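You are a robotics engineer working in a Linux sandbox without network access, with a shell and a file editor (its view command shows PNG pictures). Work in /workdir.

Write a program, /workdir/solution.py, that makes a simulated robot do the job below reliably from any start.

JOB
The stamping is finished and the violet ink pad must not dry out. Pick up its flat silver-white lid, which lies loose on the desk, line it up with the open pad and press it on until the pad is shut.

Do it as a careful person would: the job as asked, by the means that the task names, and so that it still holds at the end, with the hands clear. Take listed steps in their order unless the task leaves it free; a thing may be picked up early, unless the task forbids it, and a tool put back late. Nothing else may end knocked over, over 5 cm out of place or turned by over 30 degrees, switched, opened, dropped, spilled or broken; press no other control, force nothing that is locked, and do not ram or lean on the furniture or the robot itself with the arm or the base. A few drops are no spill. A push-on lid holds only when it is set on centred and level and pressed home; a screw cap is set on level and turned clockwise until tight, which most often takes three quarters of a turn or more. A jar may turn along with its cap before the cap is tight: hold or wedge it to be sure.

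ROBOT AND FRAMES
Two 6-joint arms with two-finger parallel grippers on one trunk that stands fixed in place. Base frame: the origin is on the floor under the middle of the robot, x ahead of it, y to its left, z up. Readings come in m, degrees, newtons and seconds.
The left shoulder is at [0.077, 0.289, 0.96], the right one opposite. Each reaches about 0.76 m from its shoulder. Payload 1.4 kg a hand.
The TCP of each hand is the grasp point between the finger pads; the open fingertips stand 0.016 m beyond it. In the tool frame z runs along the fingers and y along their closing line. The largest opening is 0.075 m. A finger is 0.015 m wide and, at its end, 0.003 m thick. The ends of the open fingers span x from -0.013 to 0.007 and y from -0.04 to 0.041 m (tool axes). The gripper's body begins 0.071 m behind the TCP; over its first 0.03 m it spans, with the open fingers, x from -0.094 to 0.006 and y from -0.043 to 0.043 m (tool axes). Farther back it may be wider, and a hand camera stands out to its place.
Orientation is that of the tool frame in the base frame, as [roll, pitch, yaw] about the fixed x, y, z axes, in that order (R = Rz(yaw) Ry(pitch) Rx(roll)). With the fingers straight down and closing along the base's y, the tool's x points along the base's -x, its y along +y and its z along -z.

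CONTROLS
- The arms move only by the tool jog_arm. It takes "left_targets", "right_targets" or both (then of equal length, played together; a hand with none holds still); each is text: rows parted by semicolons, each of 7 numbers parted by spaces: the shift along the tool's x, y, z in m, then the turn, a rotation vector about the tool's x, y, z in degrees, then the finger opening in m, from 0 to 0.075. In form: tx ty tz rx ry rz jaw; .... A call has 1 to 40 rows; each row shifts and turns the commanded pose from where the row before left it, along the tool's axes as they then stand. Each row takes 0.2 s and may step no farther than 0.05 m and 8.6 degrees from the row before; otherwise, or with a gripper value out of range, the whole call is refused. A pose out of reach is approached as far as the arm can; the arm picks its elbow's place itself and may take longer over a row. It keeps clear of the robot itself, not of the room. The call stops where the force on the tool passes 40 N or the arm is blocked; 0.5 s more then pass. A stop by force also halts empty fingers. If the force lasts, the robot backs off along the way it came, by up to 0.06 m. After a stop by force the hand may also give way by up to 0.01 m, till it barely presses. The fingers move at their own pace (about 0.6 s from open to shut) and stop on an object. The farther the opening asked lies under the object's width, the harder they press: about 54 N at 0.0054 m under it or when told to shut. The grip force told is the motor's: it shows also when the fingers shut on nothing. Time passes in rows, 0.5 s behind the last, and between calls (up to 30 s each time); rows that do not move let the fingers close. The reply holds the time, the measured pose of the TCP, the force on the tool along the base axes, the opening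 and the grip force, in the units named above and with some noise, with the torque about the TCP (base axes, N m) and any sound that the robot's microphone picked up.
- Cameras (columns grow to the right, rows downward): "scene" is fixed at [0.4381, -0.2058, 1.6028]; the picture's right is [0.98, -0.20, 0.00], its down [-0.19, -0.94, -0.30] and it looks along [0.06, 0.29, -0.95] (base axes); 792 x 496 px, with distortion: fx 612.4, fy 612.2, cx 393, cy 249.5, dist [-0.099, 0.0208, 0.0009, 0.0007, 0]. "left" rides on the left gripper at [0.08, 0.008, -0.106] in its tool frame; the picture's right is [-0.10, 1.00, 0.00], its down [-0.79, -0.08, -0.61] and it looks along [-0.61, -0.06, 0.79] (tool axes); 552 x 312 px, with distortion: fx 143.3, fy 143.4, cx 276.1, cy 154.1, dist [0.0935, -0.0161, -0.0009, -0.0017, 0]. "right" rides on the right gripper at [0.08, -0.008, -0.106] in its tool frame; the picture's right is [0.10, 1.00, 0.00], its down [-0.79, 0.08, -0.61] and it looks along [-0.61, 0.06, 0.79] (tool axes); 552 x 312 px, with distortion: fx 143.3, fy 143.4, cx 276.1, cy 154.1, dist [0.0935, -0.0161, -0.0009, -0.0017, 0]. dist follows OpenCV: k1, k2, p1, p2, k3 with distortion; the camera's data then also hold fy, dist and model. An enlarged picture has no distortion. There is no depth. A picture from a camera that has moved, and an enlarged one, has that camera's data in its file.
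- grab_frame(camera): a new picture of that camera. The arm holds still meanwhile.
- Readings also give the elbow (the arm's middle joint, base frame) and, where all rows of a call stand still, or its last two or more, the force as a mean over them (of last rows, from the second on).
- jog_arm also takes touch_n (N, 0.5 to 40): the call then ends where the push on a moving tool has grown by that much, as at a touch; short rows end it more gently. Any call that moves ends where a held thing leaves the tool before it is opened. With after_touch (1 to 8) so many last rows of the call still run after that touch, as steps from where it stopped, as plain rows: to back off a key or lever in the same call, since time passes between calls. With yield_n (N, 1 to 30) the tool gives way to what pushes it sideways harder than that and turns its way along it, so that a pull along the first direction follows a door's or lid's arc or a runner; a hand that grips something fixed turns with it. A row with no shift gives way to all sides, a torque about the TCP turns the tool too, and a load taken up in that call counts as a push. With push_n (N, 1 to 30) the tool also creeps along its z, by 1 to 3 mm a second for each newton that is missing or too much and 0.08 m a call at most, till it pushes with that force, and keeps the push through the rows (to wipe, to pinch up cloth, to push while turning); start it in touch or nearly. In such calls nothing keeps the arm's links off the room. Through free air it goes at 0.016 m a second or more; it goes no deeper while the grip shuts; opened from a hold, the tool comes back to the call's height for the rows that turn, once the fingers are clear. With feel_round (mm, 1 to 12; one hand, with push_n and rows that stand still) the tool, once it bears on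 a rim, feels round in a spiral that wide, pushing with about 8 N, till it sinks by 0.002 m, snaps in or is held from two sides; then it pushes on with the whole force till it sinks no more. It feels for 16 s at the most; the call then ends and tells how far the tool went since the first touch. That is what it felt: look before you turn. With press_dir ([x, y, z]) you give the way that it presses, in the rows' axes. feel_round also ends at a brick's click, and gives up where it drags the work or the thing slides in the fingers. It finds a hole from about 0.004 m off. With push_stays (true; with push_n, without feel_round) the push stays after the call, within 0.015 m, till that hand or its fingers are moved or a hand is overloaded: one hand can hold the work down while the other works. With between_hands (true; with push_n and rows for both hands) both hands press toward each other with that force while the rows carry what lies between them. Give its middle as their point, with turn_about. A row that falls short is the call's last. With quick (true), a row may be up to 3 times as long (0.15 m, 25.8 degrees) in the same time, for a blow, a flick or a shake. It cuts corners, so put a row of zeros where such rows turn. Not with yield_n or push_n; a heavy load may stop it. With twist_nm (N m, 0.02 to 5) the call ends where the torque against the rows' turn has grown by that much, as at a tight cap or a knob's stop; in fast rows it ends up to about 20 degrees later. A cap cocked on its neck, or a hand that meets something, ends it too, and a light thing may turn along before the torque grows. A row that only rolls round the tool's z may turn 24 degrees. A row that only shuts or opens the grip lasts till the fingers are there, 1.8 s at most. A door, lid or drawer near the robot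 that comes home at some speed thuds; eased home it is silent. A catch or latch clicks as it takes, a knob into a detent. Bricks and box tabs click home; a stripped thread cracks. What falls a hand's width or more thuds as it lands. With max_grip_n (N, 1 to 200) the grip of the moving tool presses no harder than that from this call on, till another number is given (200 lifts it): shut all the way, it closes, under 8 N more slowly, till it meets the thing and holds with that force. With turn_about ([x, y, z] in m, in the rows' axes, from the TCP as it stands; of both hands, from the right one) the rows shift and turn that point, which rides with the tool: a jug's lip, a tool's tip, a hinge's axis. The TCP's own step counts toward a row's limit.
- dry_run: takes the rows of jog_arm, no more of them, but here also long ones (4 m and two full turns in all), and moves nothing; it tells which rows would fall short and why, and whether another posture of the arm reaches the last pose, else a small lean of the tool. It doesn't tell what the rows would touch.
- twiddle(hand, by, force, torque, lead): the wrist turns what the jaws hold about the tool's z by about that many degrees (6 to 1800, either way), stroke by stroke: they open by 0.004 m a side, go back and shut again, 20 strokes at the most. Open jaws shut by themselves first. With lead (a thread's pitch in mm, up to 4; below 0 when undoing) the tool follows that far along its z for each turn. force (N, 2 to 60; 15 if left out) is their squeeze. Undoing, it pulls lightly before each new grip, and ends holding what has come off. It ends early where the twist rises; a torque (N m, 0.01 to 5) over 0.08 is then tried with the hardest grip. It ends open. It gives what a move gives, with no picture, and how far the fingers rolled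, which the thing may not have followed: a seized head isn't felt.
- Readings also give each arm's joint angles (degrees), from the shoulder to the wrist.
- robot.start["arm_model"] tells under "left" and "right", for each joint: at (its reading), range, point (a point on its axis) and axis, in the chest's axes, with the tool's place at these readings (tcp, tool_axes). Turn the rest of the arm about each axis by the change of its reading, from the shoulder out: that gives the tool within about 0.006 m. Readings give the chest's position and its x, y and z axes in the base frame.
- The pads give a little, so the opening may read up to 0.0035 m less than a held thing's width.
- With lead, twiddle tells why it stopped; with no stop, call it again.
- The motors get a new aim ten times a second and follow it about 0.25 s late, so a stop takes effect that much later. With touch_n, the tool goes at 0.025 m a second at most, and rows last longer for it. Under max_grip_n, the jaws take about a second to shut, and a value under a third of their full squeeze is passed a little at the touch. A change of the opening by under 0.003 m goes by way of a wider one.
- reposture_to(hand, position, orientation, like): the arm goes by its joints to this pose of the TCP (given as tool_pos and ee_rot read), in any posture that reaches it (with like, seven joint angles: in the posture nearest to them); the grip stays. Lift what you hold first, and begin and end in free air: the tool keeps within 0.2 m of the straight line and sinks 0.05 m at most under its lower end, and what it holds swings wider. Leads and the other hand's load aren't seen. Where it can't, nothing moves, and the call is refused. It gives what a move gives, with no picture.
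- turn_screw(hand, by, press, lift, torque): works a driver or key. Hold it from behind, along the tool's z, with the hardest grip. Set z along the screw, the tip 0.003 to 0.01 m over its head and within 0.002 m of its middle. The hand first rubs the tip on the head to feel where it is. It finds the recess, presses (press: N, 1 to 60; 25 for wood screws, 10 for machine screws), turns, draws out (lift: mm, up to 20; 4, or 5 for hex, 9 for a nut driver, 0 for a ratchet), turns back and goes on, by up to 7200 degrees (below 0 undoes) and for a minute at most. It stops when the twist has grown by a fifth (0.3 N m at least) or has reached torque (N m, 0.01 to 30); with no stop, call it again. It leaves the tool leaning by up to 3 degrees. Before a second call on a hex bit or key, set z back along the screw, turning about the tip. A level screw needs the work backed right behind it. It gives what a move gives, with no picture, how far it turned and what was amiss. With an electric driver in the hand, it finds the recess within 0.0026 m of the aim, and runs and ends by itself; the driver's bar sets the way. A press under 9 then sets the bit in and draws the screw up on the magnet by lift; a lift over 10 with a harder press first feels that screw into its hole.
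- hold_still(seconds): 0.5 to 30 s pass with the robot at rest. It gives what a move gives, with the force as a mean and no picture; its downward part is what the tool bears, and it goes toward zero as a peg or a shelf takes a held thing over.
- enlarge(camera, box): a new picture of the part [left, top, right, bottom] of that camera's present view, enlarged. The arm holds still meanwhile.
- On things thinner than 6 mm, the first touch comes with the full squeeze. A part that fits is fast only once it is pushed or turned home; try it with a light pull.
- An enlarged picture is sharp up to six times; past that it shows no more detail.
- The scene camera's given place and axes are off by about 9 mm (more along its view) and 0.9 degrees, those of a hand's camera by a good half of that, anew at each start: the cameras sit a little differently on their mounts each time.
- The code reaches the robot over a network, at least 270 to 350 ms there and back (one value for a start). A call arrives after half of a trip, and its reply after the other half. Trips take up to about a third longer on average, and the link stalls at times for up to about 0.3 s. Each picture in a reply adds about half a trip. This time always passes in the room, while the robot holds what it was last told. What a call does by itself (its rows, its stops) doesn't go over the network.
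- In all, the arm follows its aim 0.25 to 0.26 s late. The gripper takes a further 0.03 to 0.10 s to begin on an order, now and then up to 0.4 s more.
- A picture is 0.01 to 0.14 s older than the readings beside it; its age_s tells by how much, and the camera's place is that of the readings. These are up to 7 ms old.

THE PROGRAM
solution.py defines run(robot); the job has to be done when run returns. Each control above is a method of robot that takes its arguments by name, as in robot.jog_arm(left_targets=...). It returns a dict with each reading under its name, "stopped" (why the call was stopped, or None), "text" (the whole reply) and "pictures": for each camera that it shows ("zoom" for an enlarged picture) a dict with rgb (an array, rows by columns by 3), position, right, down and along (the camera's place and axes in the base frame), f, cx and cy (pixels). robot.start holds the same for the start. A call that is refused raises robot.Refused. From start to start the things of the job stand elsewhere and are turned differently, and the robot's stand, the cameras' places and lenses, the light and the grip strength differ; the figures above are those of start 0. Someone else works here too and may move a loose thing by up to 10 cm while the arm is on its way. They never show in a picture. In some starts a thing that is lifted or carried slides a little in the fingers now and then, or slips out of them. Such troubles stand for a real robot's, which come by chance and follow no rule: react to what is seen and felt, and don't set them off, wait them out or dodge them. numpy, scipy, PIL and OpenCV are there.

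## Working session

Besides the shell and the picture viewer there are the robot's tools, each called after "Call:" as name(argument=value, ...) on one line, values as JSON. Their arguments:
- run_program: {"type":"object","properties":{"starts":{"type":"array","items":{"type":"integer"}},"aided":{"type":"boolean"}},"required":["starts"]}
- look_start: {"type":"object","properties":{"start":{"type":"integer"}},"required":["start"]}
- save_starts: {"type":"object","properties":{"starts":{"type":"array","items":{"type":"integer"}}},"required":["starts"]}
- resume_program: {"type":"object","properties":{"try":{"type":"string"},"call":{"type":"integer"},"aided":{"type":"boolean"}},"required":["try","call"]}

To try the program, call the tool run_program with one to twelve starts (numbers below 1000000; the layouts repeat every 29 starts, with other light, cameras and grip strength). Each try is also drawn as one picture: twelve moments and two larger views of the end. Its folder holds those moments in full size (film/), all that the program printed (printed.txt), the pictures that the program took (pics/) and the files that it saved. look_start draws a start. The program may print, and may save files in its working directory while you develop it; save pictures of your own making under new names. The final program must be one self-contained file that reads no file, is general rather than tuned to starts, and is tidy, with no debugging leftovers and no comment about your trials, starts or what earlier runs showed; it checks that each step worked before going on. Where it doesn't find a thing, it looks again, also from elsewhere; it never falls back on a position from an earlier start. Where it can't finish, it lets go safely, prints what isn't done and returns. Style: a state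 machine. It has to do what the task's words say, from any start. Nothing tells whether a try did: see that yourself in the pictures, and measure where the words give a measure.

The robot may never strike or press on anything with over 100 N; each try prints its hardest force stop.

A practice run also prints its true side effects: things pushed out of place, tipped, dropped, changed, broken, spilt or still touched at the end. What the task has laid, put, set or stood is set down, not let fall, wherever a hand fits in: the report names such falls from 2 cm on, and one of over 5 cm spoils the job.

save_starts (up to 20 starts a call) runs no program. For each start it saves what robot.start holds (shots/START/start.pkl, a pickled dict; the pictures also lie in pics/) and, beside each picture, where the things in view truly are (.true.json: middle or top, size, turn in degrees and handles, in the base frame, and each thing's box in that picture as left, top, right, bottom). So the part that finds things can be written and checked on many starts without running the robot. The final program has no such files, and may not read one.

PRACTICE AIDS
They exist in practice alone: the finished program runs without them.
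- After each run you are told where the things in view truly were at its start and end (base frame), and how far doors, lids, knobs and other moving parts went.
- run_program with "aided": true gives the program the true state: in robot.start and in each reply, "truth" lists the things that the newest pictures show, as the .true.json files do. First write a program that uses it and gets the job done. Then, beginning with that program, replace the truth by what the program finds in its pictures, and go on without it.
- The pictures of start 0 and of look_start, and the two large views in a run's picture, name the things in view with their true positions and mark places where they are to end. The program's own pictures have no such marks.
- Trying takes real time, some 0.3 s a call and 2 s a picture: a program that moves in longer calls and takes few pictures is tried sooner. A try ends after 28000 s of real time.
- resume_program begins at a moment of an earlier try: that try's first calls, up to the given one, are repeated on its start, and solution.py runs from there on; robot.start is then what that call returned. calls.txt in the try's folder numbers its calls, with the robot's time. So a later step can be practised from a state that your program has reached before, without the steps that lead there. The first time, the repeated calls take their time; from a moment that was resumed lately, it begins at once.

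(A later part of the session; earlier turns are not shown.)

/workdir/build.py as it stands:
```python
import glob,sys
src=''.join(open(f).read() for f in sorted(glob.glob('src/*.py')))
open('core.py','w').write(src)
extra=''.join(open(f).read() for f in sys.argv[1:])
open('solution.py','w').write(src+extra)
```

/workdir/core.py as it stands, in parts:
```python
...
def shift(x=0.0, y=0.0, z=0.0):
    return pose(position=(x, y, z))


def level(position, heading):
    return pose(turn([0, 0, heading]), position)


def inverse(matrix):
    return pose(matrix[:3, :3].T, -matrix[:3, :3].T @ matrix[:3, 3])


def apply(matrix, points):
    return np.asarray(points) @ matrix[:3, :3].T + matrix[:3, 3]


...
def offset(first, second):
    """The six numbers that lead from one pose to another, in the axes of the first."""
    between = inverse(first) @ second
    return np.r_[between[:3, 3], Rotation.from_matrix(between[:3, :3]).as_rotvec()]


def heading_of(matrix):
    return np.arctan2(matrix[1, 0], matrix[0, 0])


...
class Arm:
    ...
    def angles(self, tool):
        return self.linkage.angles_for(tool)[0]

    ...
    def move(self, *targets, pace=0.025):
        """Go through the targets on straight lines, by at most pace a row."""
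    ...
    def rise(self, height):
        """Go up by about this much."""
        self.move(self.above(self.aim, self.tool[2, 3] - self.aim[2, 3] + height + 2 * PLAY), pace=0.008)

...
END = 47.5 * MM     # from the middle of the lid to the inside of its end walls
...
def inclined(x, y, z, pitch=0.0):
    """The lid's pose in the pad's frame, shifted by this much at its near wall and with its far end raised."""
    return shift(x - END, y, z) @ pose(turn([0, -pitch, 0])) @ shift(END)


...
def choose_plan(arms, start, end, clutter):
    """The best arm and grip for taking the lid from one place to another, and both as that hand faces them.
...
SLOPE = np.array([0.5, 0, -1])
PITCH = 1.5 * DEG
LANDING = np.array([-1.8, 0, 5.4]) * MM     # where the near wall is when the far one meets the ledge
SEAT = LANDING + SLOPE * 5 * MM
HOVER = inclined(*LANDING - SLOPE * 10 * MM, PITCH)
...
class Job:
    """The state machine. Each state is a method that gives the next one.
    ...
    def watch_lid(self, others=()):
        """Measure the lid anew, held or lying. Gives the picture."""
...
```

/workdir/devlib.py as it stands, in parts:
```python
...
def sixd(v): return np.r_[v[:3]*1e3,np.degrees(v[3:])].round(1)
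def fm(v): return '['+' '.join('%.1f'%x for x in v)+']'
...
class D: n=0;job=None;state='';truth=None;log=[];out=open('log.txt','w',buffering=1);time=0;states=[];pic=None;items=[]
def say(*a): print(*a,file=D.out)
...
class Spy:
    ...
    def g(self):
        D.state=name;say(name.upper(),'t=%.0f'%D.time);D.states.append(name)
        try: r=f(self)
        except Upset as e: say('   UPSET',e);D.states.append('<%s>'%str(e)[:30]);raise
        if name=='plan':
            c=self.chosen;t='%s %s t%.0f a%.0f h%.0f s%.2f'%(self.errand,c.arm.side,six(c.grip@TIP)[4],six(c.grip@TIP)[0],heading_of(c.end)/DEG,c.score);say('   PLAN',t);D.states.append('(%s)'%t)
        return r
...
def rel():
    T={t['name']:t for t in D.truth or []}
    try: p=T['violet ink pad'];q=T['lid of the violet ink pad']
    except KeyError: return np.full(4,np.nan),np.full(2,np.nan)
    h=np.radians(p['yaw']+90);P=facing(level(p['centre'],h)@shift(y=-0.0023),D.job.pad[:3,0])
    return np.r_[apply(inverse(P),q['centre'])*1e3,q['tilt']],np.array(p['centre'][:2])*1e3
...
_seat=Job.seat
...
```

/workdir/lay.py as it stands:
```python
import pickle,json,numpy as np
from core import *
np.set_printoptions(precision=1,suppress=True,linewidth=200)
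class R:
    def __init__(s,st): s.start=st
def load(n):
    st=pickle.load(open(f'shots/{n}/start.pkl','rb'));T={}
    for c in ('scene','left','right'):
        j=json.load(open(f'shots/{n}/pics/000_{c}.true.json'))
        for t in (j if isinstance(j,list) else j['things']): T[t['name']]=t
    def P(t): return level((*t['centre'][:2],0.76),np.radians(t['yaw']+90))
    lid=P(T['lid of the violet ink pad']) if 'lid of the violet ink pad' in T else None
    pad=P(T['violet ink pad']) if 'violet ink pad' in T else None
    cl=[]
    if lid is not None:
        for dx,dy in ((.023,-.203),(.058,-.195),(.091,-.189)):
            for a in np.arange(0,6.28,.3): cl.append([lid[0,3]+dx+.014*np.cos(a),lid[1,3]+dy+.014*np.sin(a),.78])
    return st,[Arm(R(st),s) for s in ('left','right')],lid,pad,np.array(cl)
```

```bash
cd /workdir && for s in 25 44 38 55 20 23 24 28 32 50 51 46; do echo "== $s"; grep -h TRIAL runs/023_start$s/log.txt | sed -E 's/\| down(\[[^]]*\] T\[[^]]*\] F[-0-9]* p[0-9]* )\| (fail|SNAP)/| d\1| \2/; s/\| down[^|]*\|/|/; s/TRIAL //'; done; sed -n '1,12p' runs/023_start23/log.txt | cut -c1-170
```

```text
== 25
tip8.4 | hov[-7.2 -0.0 16.7 0.2 -1.2 0.2] T[-6.7 0.0 15.0 2.0] F0 p0 | d[4.8 -0.5 9.1 -2.2] T[2.3 0.1 8.0 1.0] F3 p4 | fail[5.1 0.1 6.9 -2.1] T[3.1 0.5 6.0 2.0] F2 p4 | fail[7.0 -0.4 5.7 -2.5] T[3.1 0.5 6.0 2.0] F2 p4
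tip6.2 | hov[-6.7 0.3 16.3 -0.1 -1.3 -0.0] T[-6.2 1.2 15.0 1.0] F1 p0 | d[4.4 0.1 9.0 -2.4] T[3.2 0.6 8.0 1.0] F3 p2 | fail[5.5 0.7 7.0 -2.4] T[3.2 0.6 6.0 2.0] F2 p3 | fail[6.4 0.6 5.9 -2.8] T[3.2 0.6 6.0 3.0] F2 p4
tip8.3 | hov[-6.5 -0.4 16.6 0.2 -1.4 0.1] T[-5.7 0.2 15.0 1.0] F1 p0 | d[4.0 -0.0 9.5 -2.4] T[2.4 0.2 8.0 1.0] F2 p4 | fail[4.9 0.4 7.3 -2.3] T[3.2 0.7 6.0 2.0] F3 p4 | fail[5.9 -0.2 6.0 -2.5] T[2.4 0.2 6.0 3.0] F1 p4
tip6.1 | hov[-6.8 -0.1 16.4 -0.1 -1.5 -0.1] T[-5.6 -0.0 15.0 1.0] F2 p0 | d[3.0 0.2 8.8 -2.3] T[3.3 0.8 8.0 0.0] F3 p1 | fail[5.8 0.7 7.0 -2.5] T[2.4 0.3 6.0 2.0] F3 p4 | fail[6.1 -0.9 5.9 -2.6] T[3.3 0.8 6.0 3.0] F1 p4
tip8.2 | hov[-7.7 -0.1 15.7 0.1 -1.3 0.3] T[-7.0 0.2 14.0 1.0] F1 p0 | d[3.8 0.6 9.2 -2.2] T[2.5 0.3 8.0 1.0] F3 p2 | fail[5.7 0.2 7.3 -2.1] T[2.5 0.3 6.0 2.0] F2 p4 | fail[6.6 0.1 6.0 -2.5] T[3.3 0.9 6.0 3.0] F1 p4
tip6.2 | hov[-6.4 -0.4 17.0 0.1 -1.5 0.0] T[-6.1 0.6 16.0 1.0] F1 p0 | d[2.3 0.8 6.3 -2.1] T[0.3 0.1 5.0 0.0] F2 p3 | SNAP[3.8 0.7 5.5 -2.4] T[-0.5 -0.5 4.0 0.0] F1 p5
== 44
tip7.4 | hov[-7.8 0.6 13.7 -0.5 -1.2 0.1] T[-8.9 0.8 14.0 3.0] F1 p0 | d[-0.8 -0.8 7.1 -1.3] T[-0.9 1.6 7.0 2.0] F2 p0 | fail[0.4 -0.1 5.1 -1.3] T[0.1 1.8 6.0 2.0] F3 p0 | fail[1.8 0.3 5.0 -2.5] T[0.7 3.0 6.0 3.0] F0 p0
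tip6.2 | hov[-6.8 4.3 16.7 0.4 -1.6 -0.1] T[-8.0 5.0 17.0 2.0] F2 p0 | d[-1.9 1.0 9.0 -1.6] T[-2.9 5.2 9.0 2.0] F3 p0 | fail[-0.8 1.9 7.5 -1.4] T[-1.7 4.5 8.0 1.0] F5 p1 | fail[2.6 2.5 7.1 -3.4] T[-1.9 5.5 8.0 1.0] F3 p3
tip5.2 | hov[-7.5 0.0 14.5 -0.7 -1.6 -0.2] T[-8.1 0.7 15.0 2.0] F1 p0 | d[-1.2 -0.8 7.7 -1.8] T[-2.3 2.3 8.0 2.0] F4 p0 | fail[0.1 -0.0 7.3 -1.6] T[-0.2 2.8 7.0 2.0] F3 p0 | fail[1.8 -1.0 4.4 -2.6] T[-0.5 -0.4 4.0 0.0] F1 p3
tip8.0 | hov[-6.3 1.8 14.8 0.0 -1.5 0.0] T[-6.3 2.3 15.0 2.0] F1 p0 | d[-2.2 1.2 7.3 -1.3] T[-4.4 2.8 7.0 2.0] F3 p2 | fail[-1.3 1.6 7.2 -1.4] T[-3.4 3.0 7.0 2.0] F4 p2 | fail[4.5 2.9 6.5 -2.4] T[-2.5 3.2 7.0 1.0] F4 p7
tip7.0 | hov[-6.9 1.8 17.3 0.0 -1.6 0.0] T[-8.3 1.7 18.0 2.0] F1 p0 | d[-1.6 0.3 6.8 -1.4] T[-3.4 3.0 8.0 2.0] F5 p1 | fail[-0.6 0.7 6.3 -1.6] T[-2.2 2.3 7.0 2.0] F4 p1 | fail[3.6 2.5 5.4 -2.5] T[-1.3 2.5 7.0 1.0] F2 p5
tip5.9 | hov[-7.9 0.2 14.6 -0.3 -1.3 0.2] T[-9.0 0.5 15.0 1.0] F2 p0 | d[0.4 -0.5 5.5 -1.5] T[0.5 -0.1 5.0 1.0] F3 p3 | SNAP[0.9 0.9 4.7 -1.0] T[0.5 -0.1 4.0 0.0] F1 p4
== 38
tip7.9 | hov[-6.8 0.1 17.1 -0.1 -1.6 0.0] T[-5.5 -0.5 15.0 2.0] F0 p0 | d[4.5 1.2 9.6 -2.5] T[3.0 0.3 7.0 1.0] F3 p1 | fail[5.1 0.8 7.8 -2.2] T[2.3 -0.3 6.0 3.0] F2 p2 | fail[6.0 1.0 6.8 -2.3] T[3.0 0.3 6.0 3.0] F2 p3
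tip6.5 | hov[-6.6 -0.8 15.7 0.1 -1.4 0.1] T[-6.3 -1.2 14.0 2.0] F0 p0 | d[5.0 0.5 9.0 -2.2] T[3.0 0.3 7.0 1.0] F2 p2 | fail[5.5 0.4 7.6 -2.1] T[3.0 0.3 6.0 3.0] F2 p2 | fail[8.3 -0.0 7.4 -2.8] T[3.0 0.3 6.0 3.0] F2 p5
tip5.1 | hov[-7.8 0.0 16.0 -0.2 -1.3 0.3] T[-7.0 -0.4 14.0 2.0] F1 p0 | d[5.9 1.3 6.7 -2.1] T[0.8 -0.2 5.0 1.0] F2 p6 | SNAP[7.0 2.2 5.9 -2.2] T[0.1 0.5 4.0 0.0] F2 p7
== 55
tip8.4 | hov[-8.1 -0.6 16.5 0.2 -1.5 0.1] T[-8.9 -0.9 18.0 3.0] F1 p0 | d[-1.1 -0.7 7.1 -1.5] T[-2.8 -0.8 8.0 3.0] F3 p1 | fail[2.9 -1.9 6.1 -1.4] T[0.0 -2.3 7.0 1.0] F2 p2 | fail[3.6 -0.7 0.7 -1.7] T[-0.5 0.8 4.0 0.0] F-0 p3
tip5.2 | hov[-7.2 0.3 16.1 -0.2 -1.3 0.2] T[-7.9 -1.0 17.0 2.0] F0 p0 | d[0.8 0.1 5.5 -1.5] T[-1.7 -0.0 6.0 3.0] F2 p2 | fail[3.3 -0.9 5.7 -1.9] T[-0.7 -0.2 6.0 3.0] F2 p4 | SNAP[3.1 -2.2 4.0 -1.9] T[0.5 0.7 5.0 0.0] F-0 p4
== 20
tip8.9 | hov[-6.8 -0.0 16.1 0.1 -1.5 -0.0] T[-7.3 -0.2 16.0 1.0] F1 p0 | d[1.1 -2.0 7.5 -1.9] T[0.9 -1.2 7.0 1.0] F1 p0 | SNAP[3.5 -3.3 4.8 -1.9] T[-0.4 0.7 4.0 0.0] F1 p4
== 23
tip6.8 | hov[-8.2 0.6 14.2 -0.1 -1.0 -0.2] T[-11.2 1.7 16.0 0.0] F0 p0 | d[3.0 -0.0 6.3 -1.5] T[-1.2 0.4 8.0 1.0] F1 p1 | SNAP[2.9 0.3 3.5 -1.2] T[0.7 0.2 4.0 0.0] F-0 p1
== 24
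tip8.5 | hov[-8.0 0.4 15.9 -0.2 -1.7 0.1] T[-8.4 0.6 17.0 2.0] F2 p0 | d[3.4 0.2 5.8 -2.0] T[0.1 0.1 6.0 2.0] F2 p1 | SNAP[5.0 0.7 4.5 -1.8] T[0.1 0.1 3.0 0.0] F1 p2
== 28
tip7.6 | hov[-7.6 0.3 17.0 0.2 -1.7 -0.1] T[-10.3 -0.4 19.0 4.0] F1 p0 | d[1.8 -1.6 5.2 -1.5] T[-3.2 -0.6 7.0 4.0] F3 p2 | fail[4.0 -2.4 4.0 -2.2] T[-0.2 -0.3 6.0 3.0] F3 p3 | SNAP[5.5 -3.4 0.9 -2.3] T[-0.2 -0.3 4.0 0.0] F2 p4
== 32
tip6.2 | hov[-6.0 -0.5 16.8 -0.2 -1.6 0.1] T[-7.0 0.3 17.0 1.0] F2 p0 | d[2.9 -3.0 7.9 -2.1] T[0.0 -2.7 7.0 0.0] F2 p2 | SNAP[3.4 -2.9 5.0 -1.8] T[0.0 0.3 4.0 0.0] F1 p3
== 50
tip6.7 | hov[-8.3 0.1 15.4 0.3 -1.2 0.7] T[-8.7 0.4 16.0 1.0] F1 p0 | d[3.3 1.6 4.6 -1.6] T[0.2 -0.9 6.0 2.0] F2 p4 | SNAP[4.3 1.1 3.6 -1.6] T[0.2 -0.9 3.0 1.0] F3 p4
== 51
tip7.4 | hov[-6.9 0.7 15.8 -0.0 -1.7 0.1] T[-7.5 1.1 16.0 2.0] F2 p0 | d[1.1 -1.6 5.6 -1.7] T[0.3 -0.3 6.0 2.0] F2 p1 | fail[2.4 -2.9 5.8 -2.0] T[-0.6 -0.2 5.0 2.0] F1 p3 | SNAP[3.5 -2.9 4.7 -2.4] T[0.5 0.7 4.0 0.0] F-0 p4
== 46
tip6.7 | hov[-7.7 -0.6 15.7 -0.1 -1.4 0.1] T[-7.1 0.5 15.0 1.0] F2 p0 | d[3.5 2.6 8.0 -2.0] T[0.0 2.3 8.0 2.0] F2 p4 | SNAP[2.9 2.3 5.0 -1.9] T[-0.1 0.3 3.0 1.0] F-0 p5
SURVEY t=0
   1 lid [548.5 25.1 759.4 -0.6 -1.8 0.3] s0.83 n289  vio(431 -70 766 y-83 t0)
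   2 pad [443.6 -76.6 768.9 0.8 -1.0 -82.7] s0.80 n98  vio(431 -70 766 y-83 t0)
PLAN t=4
   PLAN shut left t33 a-5 h-83 s0.41
APPROACH t=4
   CAL True [0.7 2.3 1.3 0.0 0.0 0.3]
   3 lid [551.3 43.2 743.5 -0.8 0.5 -2.8] s0.12 n229 tip [-6.2 -20.1 95.8 33.9] vio(431 -70 766 y-83 t0) lid(530 30 766 y0 t0)
   4 lid [630.9 54.1 772.5 0.4 0.9 -54.9] s0.09 n288 tip [-26.5 -86.6 67.1 33.5] vio(431 -70 766 y-83 t0) lid(530 30 766 y0 t0)
   5 lid [530.3 70.3 749.5 -0.3 1.3 51.4] s0.09 n215 tip [-28.7 -40.2 88.9 33.9] vio(431 -70 766 y-83 t0) lid(530 30 766 y0 t0)
RECOVER t=23
   FINGERS gap 74.9 room 37 F [-6.5 4.6 -0.8]
```

```bash
cd /workdir && cat > exp1.py <<'E'

def tru():
    T={t['name']:t for t in D.truth or []}
    try: return np.array(T['violet ink pad']['centre']),np.array(T['lid of the violet ink pad']['centre']),T['lid of the violet ink pad']['tilt']
    except KeyError: return np.full(3,np.nan),np.full(3,np.nan),np.nan
D.k=0
def seat(self):
    arm=self.arm;D.k+=1
    if D.k>2: return _seat(self)
    x,_,z=(inverse(self.pad@shift(-END))@self.lid@shift(-END))[:3,3]
    back=inverse(self.pad@inclined(x,0,z,PITCH))@arm.aim
    P=level((0,0,0),heading_of(self.pad));p0=tru()[0]
    def rep(t):
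        r,_=rel();p,l,tilt=tru()
        say('STEP',t,'read',fm(sixd(offset(self.pad@shift(-END),arm.tool@self.held@shift(-END)))[[0,1,2,4]]),'T',fm(r),'pad',fm(apply(inverse(P),p-p0)[:2]*1e3),'F',fm(apply(inverse(P),arm.force)),'lag',fm(np.degrees(arm.angles(arm.aim)-arm.angles(arm.tool))))
    rep('hov %s'%fm([x*1e3,z*1e3]))
    h=np.array([x,0,z])
    for pl in [*np.linspace(h,LANDING,6)[1:],*np.linspace(LANDING,SEAT,4)[1:]]:
        arm.move(self.pad@inclined(*pl,PITCH)@back,pace=0.002);rep('cmd %s'%fm(pl[[0,2]]*1e3))
    if arm.snapped: return self.release
    arm.rise(0.025);self.watch_lid()
    return self.carry if D.k<2 else self.withdraw
Job.seat=seat
E
python3 build.py devlib.py exp1.py
```

```text
(no output)
```

Call:
run_program(starts=[25,38,44], aided=true)

```text
start 25: the program ran to its end; ended at 136 s after 75 calls; force stops 0; side effects: none; picture: runs/024_start25/film.png
truly, at the start (base frame, m): violet ink pad middle [0.539, -0.027, 0.766], turned -117.0 degrees; lid of the violet ink pad middle [0.53, 0.08, 0.766], turned -90.0 degrees; teal smile stamp middle [0.553, -0.123, 0.782], turned -90.0 degrees; cover of the teal stamp middle [0.553, -0.123, 0.763], turned -90.0 degrees; pink wink stamp middle [0.588, -0.115, 0.782], turned -50.0 degrees; cover of the pink stamp middle [0.588, -0.115, 0.763], turned -50.0 degrees; half stamped sheet middle [0.573, -0.241, 0.76], its own corners [[0.413, -0.155, 0.76], [0.439, -0.364, 0.76], [0.734, -0.327, 0.76], [0.708, -0.119, 0.761]], 100% lying open; cream heart stamp middle [0.621, -0.109, 0.782], turned -100.0 degrees
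truly, at the end (base frame, m): violet ink pad middle [0.544, -0.03, 0.766], turned -118.0 degrees; lid of the violet ink pad middle [0.529, 0.087, 0.766], turned -91.0 degrees; teal smile stamp middle [0.553, -0.123, 0.782], turned -90.0 degrees; half stamped sheet middle [0.573, -0.241, 0.76], its own corners [[0.413, -0.155, 0.76], [0.439, -0.364, 0.76], [0.734, -0.327, 0.76], [0.708, -0.119, 0.761]], 100% lying open
Not done: the lid could not be pressed home on the pad.
SP (shut left t33 a-5 h-27 s0.43) AG carry align carry align withdraw t=136

start 38: the program ran to its end; ended at 158 s after 85 calls; force stops 0; side effects: none; picture: runs/024_start38/film.png
truly, at the start (base frame, m): violet ink pad middle [0.491, 0.008, 0.766], turned 49.0 degrees; lid of the violet ink pad middle [0.53, 0.13, 0.766], turned -90.0 degrees; teal smile stamp middle [0.553, -0.073, 0.782], turned -90.0 degrees; cover of the teal stamp middle [0.553, -0.073, 0.763], turned -90.0 degrees; pink wink stamp middle [0.588, -0.065, 0.782], turned -50.0 degrees; cover of the pink stamp middle [0.588, -0.065, 0.763], turned -50.0 degrees; half stamped sheet middle [0.573, -0.191, 0.76], its own corners [[0.413, -0.105, 0.76], [0.439, -0.314, 0.76], [0.734, -0.277, 0.76], [0.708, -0.069, 0.761]], 100% lying open; cream heart stamp middle [0.621, -0.059, 0.782], turned -100.0 degrees; cover of the cream stamp middle [0.621, -0.059, 0.763], turned -100.0 degrees
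truly, at the end (base frame, m): violet ink pad middle [0.489, 0.007, 0.766], turned 49.0 degrees; lid of the violet ink pad middle [0.523, 0.122, 0.766], turned -91.0 degrees
Not done: the lid could not be pressed home on the pad.
SP (shut left t30 a-5 h-40 s0.45) AG carry align carry align withdraw t=158

start 44: the program ran to its end; ended at 273 s after 138 calls; force stops 0; side effects: none; picture: runs/024_start44/film.png
truly, at the start (base frame, m): violet ink pad middle [0.436, -0.056, 0.766], turned -13.0 degrees; lid of the violet ink pad middle [0.48, 0.08, 0.766], turned -90.0 degrees; teal smile stamp middle [0.503, -0.123, 0.782], turned -90.0 degrees; cover of the teal stamp middle [0.503, -0.123, 0.763], turned -90.0 degrees; pink wink stamp middle [0.538, -0.115, 0.782], turned -50.0 degrees; cover of the pink stamp middle [0.538, -0.115, 0.763], turned -50.0 degrees; half stamped sheet middle [0.523, -0.241, 0.76], its own corners [[0.363, -0.155, 0.76], [0.389, -0.364, 0.76], [0.684, -0.327, 0.76], [0.658, -0.119, 0.761]], 100% lying open; cream heart stamp middle [0.571, -0.109, 0.782], turned -100.0 degrees; cover of the cream stamp middle [0.571, -0.109, 0.763], turned -100.0 degrees
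truly, at the end (base frame, m): violet ink pad middle [0.431, -0.052, 0.766], turned -16.0 degrees; lid of the violet ink pad middle [0.473, 0.078, 0.766], turned -89.0 degrees; half stamped sheet middle [0.523, -0.241, 0.76], its own corners [[0.363, -0.155, 0.76], [0.389, -0.364, 0.76], [0.684, -0.327, 0.76], [0.658, -0.119, 0.761]], 100% lying open; teal smile stamp middle [0.503, -0.123, 0.782], turned -90.0 degrees; cover of the teal stamp middle [0.503, -0.123, 0.763], turned -90.0 degrees; pink wink stamp middle [0.538, -0.115, 0.782], turned -50.0 degrees; cover of the pink stamp middle [0.538, -0.115, 0.763], turned -50.0 degrees
Not done: the lid could not be pressed home on the pad.
SP (shut left t33 a-5 h-104 s0.39) AG carry align carry align carry align withdraw t=273
```

```bash
cd /workdir && for s in 25 38 44; do echo "== $s"; grep -h STEP runs/024_start$s/log.txt | sed 's/STEP //'; done
```

```text
== 25
hov [-7.3 15.9] read [-7.3 -0.7 15.9 -1.5] T [-6.7 0.0 16.0 1.0] pad [0.0 0.0] F [-4.6 0.3 1.7] lag [-0.4 0.9 -0.6 -0.4 -0.6 -0.4]
cmd [-6.2 13.8] read [-6.6 -0.3 13.3 -1.5] T [-5.3 -0.4 13.0 1.0] pad [0.0 0.0] F [-6.3 0.3 1.0] lag [-0.3 1.0 -0.9 -0.3 -0.6 -0.4]
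cmd [-5.1 11.7] read [-5.2 0.0 11.3 -1.6] T [-4.5 0.0 11.0 1.0] pad [0.0 0.0] F [-4.8 -0.0 1.0] lag [-0.3 1.0 -0.9 -0.1 -0.6 -0.3]
cmd [-4.0 9.6] read [-4.5 -0.3 8.7 -1.6] T [-3.1 -0.4 9.0 1.0] pad [0.0 0.0] F [-7.3 0.9 0.2] lag [-0.4 1.1 -1.2 0.0 -0.6 -0.4]
cmd [-2.9 7.5] read [-2.5 -0.1 8.4 -1.8] T [-0.9 -0.4 9.0 1.0] pad [0.0 0.0] F [-7.2 0.8 0.5] lag [-0.3 1.2 -1.0 -0.0 -0.6 -0.3]
cmd [-1.8 5.4] read [-0.5 -0.2 7.1 -2.0] T [0.9 0.5 8.0 1.0] pad [0.0 0.0] F [-7.9 0.4 1.7] lag [-0.3 1.3 -1.1 0.1 -0.7 -0.4]
cmd [-1.0 3.7] read [2.4 -0.5 7.3 -2.2] T [3.6 -0.4 8.0 1.0] pad [0.0 0.0] F [-10.4 1.0 2.0] lag [-0.3 1.1 -0.4 -0.2 -0.6 -0.4]
cmd [-0.1 2.1] read [4.3 -0.6 7.0 -2.5] T [3.6 -0.4 8.0 1.0] pad [2.2 0.0] F [-8.9 0.3 2.1] lag [-0.3 1.3 -0.4 -0.0 -0.6 -0.3]
cmd [0.7 0.4] read [6.1 -0.7 7.4 -2.7] T [2.7 -0.8 9.0 1.0] pad [4.5 0.1] F [0.5 -0.4 1.9] lag [-0.3 1.4 -0.3 -0.1 -0.7 -0.3]
hov [-6.9 15.8] read [-6.9 -0.1 15.8 -1.1] T [-5.8 0.5 15.0 2.0] pad [0.0 0.0] F [-6.8 0.7 1.0] lag [-0.3 0.6 -0.1 -1.0 -0.5 -0.3]
cmd [-5.9 13.7] read [-6.1 0.2 13.2 -1.2] T [-4.5 0.0 13.0 2.0] pad [0.0 0.0] F [-6.5 0.4 -0.4] lag [-0.3 0.7 -0.5 -0.7 -0.5 -0.3]
cmd [-4.9 11.6] read [-4.3 0.1 11.1 -1.3] T [-2.7 0.9 11.0 1.0] pad [0.0 0.0] F [-6.9 0.6 0.3] lag [-0.3 0.6 -0.2 -0.7 -0.6 -0.3]
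cmd [-3.9 9.6] read [-3.7 0.0 9.7 -1.3] T [-2.2 0.0 9.0 1.0] pad [0.0 0.0] F [-7.3 0.6 1.0] lag [-0.3 0.8 -0.4 -0.7 -0.6 -0.3]
cmd [-2.8 7.5] read [-1.8 0.4 9.2 -1.5] T [-0.4 1.0 9.0 1.0] pad [0.0 0.0] F [-6.8 -0.2 0.4] lag [-0.2 0.9 -0.4 -0.6 -0.6 -0.3]
cmd [-1.8 5.4] read [-0.2 0.1 7.6 -1.6] T [1.8 1.0 8.0 1.0] pad [0.0 0.0] F [-12.5 1.4 1.3] lag [-0.2 1.0 -0.4 -0.6 -0.5 -0.3]
cmd [-1.0 3.7] read [1.9 -0.2 7.8 -1.9] T [2.3 0.1 8.0 1.0] pad [0.9 0.5] F [-7.3 0.4 2.2] lag [-0.3 1.1 -0.2 -0.5 -0.5 -0.3]
cmd [-0.1 2.1] read [2.8 -0.1 7.3 -2.0] T [3.1 0.5 8.0 1.0] pad [1.3 -0.4] F [-5.6 0.4 2.6] lag [-0.2 1.3 -0.4 -0.5 -0.5 -0.3]
cmd [0.7 0.4] read [5.0 -0.2 7.0 -2.2] T [3.1 0.5 8.0 1.0] pad [3.6 -0.4] F [-8.9 0.3 4.7] lag [-0.2 1.3 -0.1 -0.6 -0.4 -0.2]
== 38
hov [-7.7 15.4] read [-7.7 -0.1 15.4 -1.3] T [-7.0 -0.4 15.0 2.0] pad [0.0 0.0] F [-5.5 0.1 0.8] lag [0.1 0.7 -0.6 -0.5 -0.3 0.3]
cmd [-6.5 13.4] read [-6.0 0.9 14.3 -1.3] T [-5.5 -0.5 14.0 2.0] pad [0.0 0.0] F [-6.0 -1.1 2.0] lag [0.2 0.7 -0.4 -0.7 -0.2 0.4]
cmd [-5.3 11.4] read [-4.6 0.3 12.8 -1.4] T [-4.1 -0.6 12.0 1.0] pad [0.0 0.0] F [-5.2 -1.0 0.7] lag [0.1 0.8 -0.5 -0.6 -0.3 0.3]
cmd [-4.1 9.4] read [-3.9 0.3 10.3 -1.3] T [-4.1 -0.6 10.0 2.0] pad [0.0 0.0] F [-5.1 -0.6 1.1] lag [0.2 0.8 -0.5 -0.6 -0.3 0.3]
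cmd [-3.0 7.4] read [-1.9 0.4 9.5 -1.6] T [-1.3 -0.8 9.0 1.0] pad [0.0 0.0] F [-5.0 -0.4 1.3] lag [0.2 1.0 -0.6 -0.4 -0.2 0.3]
cmd [-1.8 5.4] read [0.2 0.2 7.9 -1.7] T [0.9 -0.2 8.0 1.0] pad [0.0 0.0] F [-6.9 -0.3 0.7] lag [0.2 1.0 -0.5 -0.4 -0.2 0.3]
cmd [-1.0 3.7] read [1.5 0.5 7.6 -1.9] T [2.3 -0.3 7.0 1.0] pad [0.0 0.0] F [-5.7 0.0 1.7] lag [0.2 1.2 -0.6 -0.3 -0.2 0.3]
cmd [-0.1 2.1] read [3.2 0.9 7.3 -2.0] T [2.9 -1.1 7.0 1.0] pad [0.8 0.7] F [-4.4 -0.1 2.1] lag [0.2 1.2 -0.4 -0.5 -0.3 0.3]
cmd [0.7 0.4] read [4.8 0.8 7.1 -2.2] T [2.9 -1.1 7.0 1.0] pad [2.2 0.6] F [-5.8 0.8 3.0] lag [0.2 1.4 -0.4 -0.5 -0.3 0.3]
hov [-7.5 14.5] read [-7.5 -0.6 14.5 -1.6] T [-6.3 -1.2 14.0 1.0] pad [0.0 0.0] F [-4.4 -0.8 0.1] lag [0.2 0.9 -1.0 -0.1 -0.1 0.2]
cmd [-6.3 12.7] read [-5.8 -0.2 12.5 -1.6] T [-5.6 -1.9 12.0 1.0] pad [0.0 0.0] F [-4.4 0.3 1.6] lag [0.3 0.8 -0.8 -0.1 -0.1 0.2]
cmd [-5.2 10.9] read [-3.5 -0.0 11.5 -1.7] T [-3.5 -1.3 11.0 1.0] pad [0.0 0.0] F [-4.7 0.1 0.8] lag [0.3 0.7 -0.5 -0.3 -0.0 0.2]
cmd [-4.1 9.0] read [-3.6 -0.2 9.8 -1.6] T [-3.5 -1.3 9.0 1.0] pad [0.0 0.0] F [-4.2 -0.4 1.3] lag [0.3 0.9 -0.8 -0.2 -0.1 0.2]
cmd [-2.9 7.2] read [-0.8 0.3 8.4 -1.8] T [-0.7 -1.5 9.0 1.0] pad [0.0 0.0] F [-6.6 -0.2 2.0] lag [0.3 0.8 -0.5 -0.2 -0.0 0.2]
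cmd [-1.8 5.4] read [0.1 0.5 7.1 -1.9] T [0.1 -0.9 7.0 1.0] pad [0.0 0.0] F [-5.0 0.2 0.8] lag [0.3 1.0 -0.7 -0.1 -0.1 0.2]
cmd [-1.0 3.7] read [1.9 -0.1 6.6 -2.1] T [0.8 -1.6 7.0 1.0] pad [1.4 -0.1] F [-5.5 -0.1 1.5] lag [0.2 1.1 -0.7 -0.0 -0.1 0.2]
cmd [-0.1 2.1] read [3.6 0.5 5.0 -2.1] T [0.9 -0.2 6.0 1.0] pad [3.5 -0.9] F [-5.9 0.1 1.0] lag [0.3 0.9 -0.3 -0.2 -0.0 0.3]
cmd [0.7 0.4] read [4.9 0.4 4.9 -2.2] T [0.2 0.5 5.0 1.0] pad [4.9 -1.0] F [-6.1 -0.3 2.1] lag [0.3 1.1 -0.3 -0.3 -0.0 0.2]
== 44
hov [-5.6 13.7] read [-5.6 0.1 13.7 -1.5] T [-5.8 0.4 15.0 3.0] pad [0.0 0.0] F [-1.7 -2.1 2.2] lag [0.2 0.3 0.6 -0.4 0.4 0.4]
cmd [-4.9 12.1] read [-6.3 -2.7 12.2 -1.5] T [-6.8 0.1 12.0 3.0] pad [0.0 0.0] F [-1.5 -5.5 -0.7] lag [0.3 0.8 -0.4 -0.3 0.5 0.4]
cmd [-4.1 10.4] read [-6.1 -1.2 10.3 -1.5] T [-5.1 1.6 11.0 3.0] pad [-1.0 -0.3] F [-0.8 -0.2 0.1] lag [0.4 0.8 -0.4 -0.0 0.4 0.4]
cmd [-3.3 8.7] read [-5.3 -2.1 8.2 -1.5] T [-2.9 1.1 8.0 3.0] pad [-1.9 -0.6] F [0.0 -1.4 1.0] lag [0.4 0.8 -0.5 -0.1 0.4 0.4]
cmd [-2.6 7.1] read [-3.6 -0.5 7.9 -1.6] T [-2.2 2.3 8.0 2.0] pad [-1.9 -0.6] F [-0.9 -1.5 1.4] lag [0.3 0.8 -0.3 0.0 0.4 0.5]
cmd [-1.8 5.4] read [-3.1 -0.3 7.6 -1.7] T [-1.2 2.6 8.0 2.0] pad [-1.9 -0.6] F [-1.6 -1.5 1.6] lag [0.4 1.1 -0.4 0.0 0.5 0.5]
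cmd [-1.0 3.7] read [-2.2 -0.6 7.2 -1.7] T [-1.2 2.6 8.0 2.0] pad [-1.9 -0.6] F [-1.7 -3.2 2.7] lag [0.4 1.3 -0.6 0.0 0.5 0.3]
cmd [-0.1 2.1] read [-1.8 -0.8 7.2 -1.6] T [-0.2 2.8 8.0 2.0] pad [-1.9 -0.6] F [-2.5 -5.3 1.8] lag [0.4 1.4 -0.4 -0.4 0.4 0.3]
cmd [0.7 0.4] read [-1.8 -0.7 7.0 -1.6] T [-0.2 2.8 8.0 2.0] pad [-1.9 -0.6] F [-2.8 -6.1 3.0] lag [0.5 1.6 -0.4 -0.5 0.4 0.3]
hov [-7.0 13.3] read [-7.0 -0.6 13.3 -1.4] T [-7.8 -0.1 14.0 2.0] pad [0.0 0.0] F [-4.0 -8.4 1.3] lag [0.3 0.1 0.7 -0.9 0.3 0.3]
cmd [-5.9 11.7] read [-5.4 -1.4 14.0 -1.5] T [-5.1 1.6 14.0 2.0] pad [0.0 0.0] F [-2.2 -2.0 -0.2] lag [0.2 0.8 -0.1 -0.4 0.4 0.2]
cmd [-4.9 10.1] read [-5.0 -2.7 10.8 -1.4] T [-4.8 0.6 11.0 2.0] pad [0.0 0.0] F [-1.6 -3.1 0.9] lag [0.3 0.6 -0.1 -0.6 0.4 0.2]
cmd [-3.9 8.6] read [-2.7 -1.6 10.6 -1.6] T [-2.9 1.1 11.0 2.0] pad [0.0 0.0] F [-1.0 -2.9 1.8] lag [0.2 0.8 -0.2 -0.3 0.5 0.2]
cmd [-2.8 7.0] read [-1.6 -1.9 9.4 -1.6] T [-1.7 0.4 10.0 2.0] pad [0.0 0.0] F [-2.0 -2.7 1.1] lag [0.2 0.9 -0.4 -0.2 0.4 0.1]
cmd [-1.8 5.4] read [-0.8 -2.0 7.7 -1.5] T [-1.9 1.3 8.0 2.0] pad [0.0 0.0] F [-3.7 -9.9 2.0] lag [0.2 0.8 -0.3 -0.3 0.3 0.0]
cmd [-1.0 3.7] read [0.3 -2.0 5.2 -1.6] T [0.4 -0.1 6.0 2.0] pad [-0.3 1.0] F [-3.4 -6.5 1.6] lag [0.2 0.7 -0.1 -0.4 0.5 0.1]
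cmd [-0.1 2.1] read [0.7 -1.8 5.3 -1.6] T [0.4 -0.1 6.0 2.0] pad [-0.3 1.0] F [-2.1 -4.0 1.0] lag [0.2 0.9 -0.2 -0.5 0.5 0.1]
cmd [0.7 0.4] read [0.7 -1.5 5.0 -1.6] T [0.1 0.9 6.0 2.0] pad [-0.3 1.0] F [-3.5 -5.0 2.0] lag [0.3 1.2 -0.3 -0.5 0.4 0.1]
```

```bash
cd /workdir && python3 - <<'E'
import glob,re,numpy as np
for f in sorted(glob.glob('runs/02[123]_start*/log.txt')):
    L=open(f).read().split('\n');c=[];g=[];st=None
    for l in L:
        if re.match(r'[A-Z_]+ t=',l):
            st=l.split()[0]
            if st=='ALIGN': c.append(0)
            if st=='GRASP': g.append(0)
        elif st=='ALIGN' and re.match(r'\s+\d+ pad',l): c[-1]+=1
        elif st=='GRASP' and re.match(r'\s+\d+ lid',l): g[-1]+=1
    print(f[5:-8],[x-2 for x in c],'grasp',[x-2 for x in g],[l.strip()[5:] for l in L if '   PLAN' in l][-1])
E
grep -E "WALL|^[A-Z]+ t" runs/023_start44/log.txt | sed -n '1,48p' | sed -E 's/pad \[[^]]*\]//' | cut -c1-120
```

```text
021_start0 [] grasp [] fetch left t45 a-41 h-37 s-0.62
021_start14 [1] grasp [7] shut right t33 a-5 h41 s0.35
021_start17 [2, 1] grasp [7] shut right t39 a-5 h2 s0.40
021_start7 [6] grasp [5] shut left t30 a-5 h-62 s0.44
022_start0 [2] grasp [3] shut left t42 a-30 h-37 s0.03
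022_start18 [1] grasp [4] shut left t30 a-5 h-22 s0.46
022_start19 [2] grasp [4] shut left t30 a-5 h-37 s0.45
022_start29 [1] grasp [3] shut left t42 a-30 h-40 s-0.06
023_start20 [7] grasp [7] shut left t33 a-5 h-8 s0.44
023_start23 [7] grasp [7] shut left t33 a-5 h-83 s0.41
023_start24 [4] grasp [5] shut left t42 a-5 h-66 s0.36
023_start25 [1, 1, 1, 1, 1, 2] grasp [4, 5, 4] shut left t33 a-5 h-33 s0.43
023_start28 [2] grasp [5] shut left t33 a-5 h-6 s0.44
023_start32 [1] grasp [4] shut left t30 a-5 h0 s0.46
023_start38 [6, 7, 2] grasp [4] shut left t30 a-5 h-40 s0.45
023_start44 [3, 10, 7, 10, 10, 10] grasp [5, 4] shut left t33 a-5 h-105 s0.41
023_start46 [2] grasp [4] shut right t42 a-5 h2 s0.38
023_start50 [1] grasp [6, 7] shut right t39 a-18 h13 s-0.04
023_start51 [1] grasp [4] shut left t42 a-30 h11 s0.12
023_start55 [3, 1] grasp [3] shut left t30 a-5 h10 s0.46
SURVEY t=0
PLAN t=4
APPROACH t=4
GRASP t=22
CARRY t=53
   12  s0.67 n45 WALL [-8.4 -0.6 49.9 -0.8 -0.1 3.3] T[-8.4 2.9 50.0 3.0] 
   13  s0.10 n59 WALL [-9.4 8.0 48.7 0.4 -0.3 -23.6] T[-8.4 2.9 50.0 3.0] 
   15  s0.81 n73 WALL [-8.0 -83.3 45.7 -3.9 1.2 1.5] T[-9.7 -80.5 45.0 5.0] 
ALIGN t=74
   16  s0.80 n39 WALL [2.6 6.0 30.8 -0.3 -0.1 -0.5] T[1.3 5.2 32.0 1.0] 
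   17  s0.80 n34 WALL [-1.5 2.4 25.6 0.0 -0.1 0.0] T[-2.8 1.1 26.0 1.0] 
   18  s0.81 n24 WALL [-7.6 -1.6 12.1 -0.5 -1.2 0.1] T[-8.5 -1.2 14.0 2.0] 
   19  s0.81 n29 WALL [-4.6 2.5 17.7 0.4 -1.7 0.0] T[-6.0 1.4 20.0 3.0] 
   20  s0.76 n26 WALL [-7.8 0.5 12.6 -0.5 -1.2 0.1] T[-8.9 0.8 14.0 3.0] 
SEAT t=95
TRIAL tip7.4 | hov[-7.8 0.6 13.7 -0.5 -1.2 0.1] T[-8.9 0.8 14.0 3.0] F1 p0 | down[-0.8 -0.8 7.1 -1.3] T[-0.9 1.6 7.0 2.0
CARRY t=111
   23  s0.78 n46 WALL [4.1 0.5 34.2 -1.3 0.2 -0.6] T[2.4 0.4 35.0 1.0] 
ALIGN t=119
   24  s0.79 n38 WALL [-1.5 6.0 26.4 0.1 -0.1 -0.1] T[-3.1 6.2 27.0 1.0] 
   25  s0.78 n39 WALL [0.2 3.8 27.7 0.4 0.0 -0.3] T[-1.5 3.5 28.0 1.0] 
   26  s0.77 n27 WALL [-6.6 0.1 12.4 -0.4 -1.1 -0.0] T[-7.3 2.1 14.0 2.0] 
   27  s0.66 n30 WALL [-4.9 4.0 15.7 0.3 -1.7 0.0] T[-6.1 5.5 18.0 2.0] 
   28  s0.67 n28 WALL [-6.5 1.6 15.3 0.2 -1.4 0.0] T[-7.5 3.0 17.0 2.0] 
   29  s0.71 n28 WALL [-6.5 2.5 15.0 0.2 -1.5 -0.4] T[-7.5 3.0 17.0 2.0] 
   30  s0.68 n30 WALL [-4.9 1.6 15.3 0.1 -1.4 0.1] T[-6.5 3.3 17.0 2.0] 
   31  s0.81 n32 WALL [-5.5 5.0 17.6 0.1 -1.6 -0.4] T[-7.0 5.2 20.0 2.0] 
   32  s0.68 n28 WALL [-6.5 2.6 14.7 0.2 -1.3 0.0] T[-7.8 4.0 16.0 2.0] 
   33  s0.76 n25 WALL [-7.9 -1.4 11.8 -0.8 -1.0 0.3] T[-9.0 0.6 13.0 2.0] 
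   34  s0.78 n30 WALL [-4.5 5.1 15.5 0.4 -1.7 -0.2] T[-6.1 5.5 18.0 2.0] 
   35  s0.64 n29 WALL [-6.7 4.4 15.3 0.4 -1.6 -0.1] T[-8.0 5.0 17.0 2.0] 
SEAT t=172
TRIAL tip6.2 | hov[-6.8 4.3 16.7 0.4 -1.6 -0.1] T[-8.0 5.0 17.0 2.0] F2 p0 | down[-1.9 1.0 9.0 -1.6] T[-2.9 5.2 9.0 2.0]
CARRY t=189
   38  s0.77 n47 WALL [2.1 -3.1 32.9 -1.1 0.1 0.3] T[1.2 -3.0 33.0 1.0] 
ALIGN t=197
   39  s0.81 n42 WALL [-1.9 4.6 28.8 0.1 0.1 0.1] T[-2.5 3.2 29.0 0.0] 
   40  s0.79 n39 WALL [0.8 -0.0 24.6 -0.4 0.3 -0.0] T[0.7 -1.1 24.0 0.0] 
   41  s0.77 n29 WALL [-5.7 1.5 14.1 0.1 -1.5 -0.1] T[-7.1 1.0 16.0 2.0] 
   42  s0.66 n28 WALL [-6.9 1.2 12.2 -0.4 -1.3 0.0] T[-8.3 1.7 14.0 1.0] 
   43  s0.71 n29 WALL [-6.6 2.5 14.8 0.1 -1.3 -0.2] T[-7.3 1.9 16.0 1.0] 
   44  s0.82 n33 WALL [-5.2 4.5 18.1 0.3 -1.6 -0.1] T[-5.7 3.4 20.0 2.0] 
   45  s0.82 n30 WALL [-5.9 2.5 15.6 0.0 -1.5 -0.2] T[-6.4 2.2 17.0 1.0] 
   46  s0.79 n32 WALL [-4.7 3.9 16.1 0.3 -1.4 -0.3] T[-5.7 3.4 18.0 1.0] 
   47  s0.67 n27 WALL [-7.5 0.2 13.2 -0.7 -1.6 -0.2] T[-8.1 0.7 15.0 2.0] 
SEAT t=236
TRIAL tip5.2 | hov[-7.5 0.0 14.5 -0.7 -1.6 -0.2] T[-8.1 0.7 15.0 2.0] F1 p0 | down[-1.2 -0.8 7.7 -1.8] T[-2.3 2.3 8.0 2.
CARRY t=252
```

```bash
cd /workdir && cat > t56.py <<'E'
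from lay import *
for n in range(1,29):
    st,arms,lid,pad,cl=load(n);p=choose_plan(arms,lid,pad,cl);a=p.arm
    T=p.start@p.grip;g=np.degrees(a.angles(T)-a.angles(shift(z=.024)@T))
    T=p.end@HOVER@p.grip;h=np.degrees(a.angles(T)-a.angles(shift(*p.end[:3,:3]@SLOPE*-.024)@T))
    print(n,a.side[0],'grasp',g,'hover',h,'q',np.degrees(a.angles(T)).round())
E
python3 t56.py
```

```text
1 l grasp [ 0.   2.8  1.5 -4.3  0.   0. ] hover [-0.5  4.8 -2.  -2.9 -0.2 -0.4] q [47. 39. 97. 14. 99. 15.]
2 l grasp [ 0.   2.8  1.4 -4.3  0.   0. ] hover [-0.9  4.2 -1.8 -2.7 -0.4 -0.8] q [ 40.  49.  78.  27. 108.  33.]
3 l grasp [ 0.   2.8  1.4 -4.3  0.   0. ] hover [-1.4  4.2 -0.2 -4.5 -0.5 -1.4] q [ 50.  33. 107.  19. 114.  46.]
4 r grasp [ 0.   2.2  1.7 -3.9  0.   0. ] hover [ 1.1  3.8 -1.1 -3.1  0.4  1.1] q [ 21.  51.  75.  32.  67. -43.]
5 r grasp [ 0.   2.1  1.7 -3.8  0.   0. ] hover [-0.5  4.8 -3.2 -1.7 -0.3 -0.4] q [ 25.  54.  71.  19. 103.  17.]
6 l grasp [ 0.   3.   1.1 -4.1  0.   0. ] hover [-0.5  4.9 -3.3 -1.6 -0.3 -0.4] q [ 35.  55.  72.  14. 103.  15.]
7 l grasp [ 0.   2.8  1.5 -4.3  0.   0. ] hover [ 0.6  4.8 -1.9 -2.9  0.3  0.5] q [ 42.  39.  96.  15.  80. -18.]
8 l grasp [ 0.   2.8  1.5 -4.3  0.   0. ] hover [-0.5  4.8 -1.9 -2.9 -0.2 -0.4] q [47. 39. 98. 13. 99. 14.]
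9 l grasp [ 0.   2.7  1.5 -4.1  0.   0. ] hover [ 0.2  4.8 -2.4 -2.5  0.1  0.2] q [33. 43. 90. 16. 86. -7.]
10 r grasp [ 0.   2.2  1.5 -3.7  0.   0. ] hover [-0.7  4.7 -2.1 -2.8 -0.4 -0.6] q [ 34.  44.  91.   8. 108.  23.]
11 l grasp [ 0.   2.8  1.4 -4.3  0.   0. ] hover [-0.6  4.5 -2.4 -2.3 -0.3 -0.6] q [ 39.  50.  77.  24. 103.  22.]
12 l grasp [ 0.   3.   1.4 -4.4  0.   0. ] hover [-0.4  4.8 -3.  -1.8 -0.2 -0.4] q [ 35.  52.  74.  21. 100.  15.]
13 l grasp [ 0.   2.7  1.5 -4.1  0.   0. ] hover [ 1.1  3.9 -1.1 -3.3  0.4  1.1] q [ 32.  46.  83.  28.  68. -41.]
14 r grasp [ 0.   2.   1.9 -3.9  0.   0. ] hover [ 0.3  4.8 -2.5 -2.4  0.2  0.3] q [ 28.  45.  88.  13.  83. -10.]
15 l grasp [ 0.   2.8  1.5 -4.3  0.   0. ] hover [ 1.3  2.8  0.5 -4.   0.3  1.4] q [ 37.  53.  69.  44.  61. -62.]
16 l grasp [ 0.   2.7  1.5 -4.1  0.   0. ] hover [-0.7  4.5 -2.1 -2.6 -0.3 -0.6] q [ 38.  45.  85.  21. 104.  23.]
17 r grasp [ 0.   2.4  1.3 -3.7  0.   0. ] hover [-0.7  4.7 -2.9 -1.9 -0.4 -0.6] q [ 32.  55.  74.  12. 110.  23.]
18 l grasp [ 0.   2.5  1.5 -4.   0.   0. ] hover [-0.6  4.6 -2.  -2.7 -0.3 -0.6] q [ 46.  43.  89.  18. 102.  21.]
19 l grasp [ 0.   2.5  1.5 -4.   0.   0. ] hover [-0.2  4.8 -2.4 -2.4 -0.1 -0.2] q [44. 43. 89. 16. 94.  6.]
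20 l grasp [ 0.   2.6  1.4 -4.   0.   0. ] hover [-0.9  4.3 -2.  -2.5 -0.4 -0.8] q [ 45.  52.  73.  26. 110.  32.]
21 l grasp [ 0.   3.3  1.  -4.3  0.   0. ] hover [-1.1  3.6 -0.9 -3.4 -0.5 -1.3] q [ 43.  56.  69.  28. 125.  48.]
22 l grasp [ 0.   2.9  1.  -3.9  0.   0. ] hover [-1.1  3.8 -1.6 -2.8 -0.5 -1.1] q [ 42.  59.  63.  28. 123.  43.]
23 l grasp [ 0.   2.2  1.7 -3.9  0.   0. ] hover [ 1.   4.  -1.3 -3.1  0.4  1. ] q [ 40.  48.  80.  28.  69. -38.]
24 l grasp [ 0.   2.3  1.4 -3.7  0.   0. ] hover [ 0.7  4.6 -2.8 -2.   0.4  0.6] q [ 37.  54.  73.  16.  71. -23.]
25 l grasp [ 0.   2.6  1.4 -4.   0.   0. ] hover [-0.2  4.9 -3.3 -1.6 -0.1 -0.2] q [35. 53. 72. 20. 95.  7.]
26 l grasp [ 0.   2.7  1.5 -4.1  0.   0. ] hover [-1.2  3.9 -0.5 -3.9 -0.4 -1.3] q [ 41.  40.  93.  25. 114.  46.]
27 l grasp [ 0.   2.5  1.5 -4.   0.   0. ] hover [-1.2  3.7 -0.6 -3.6 -0.4 -1.2] q [ 49.  45.  85.  30. 114.  47.]
28 l grasp [ 0.   3.   1.4 -4.4  0.   0. ] hover [-0.8  4.4 -2.3 -2.3 -0.4 -0.7] q [ 39.  52.  74.  24. 108.  28.]
```

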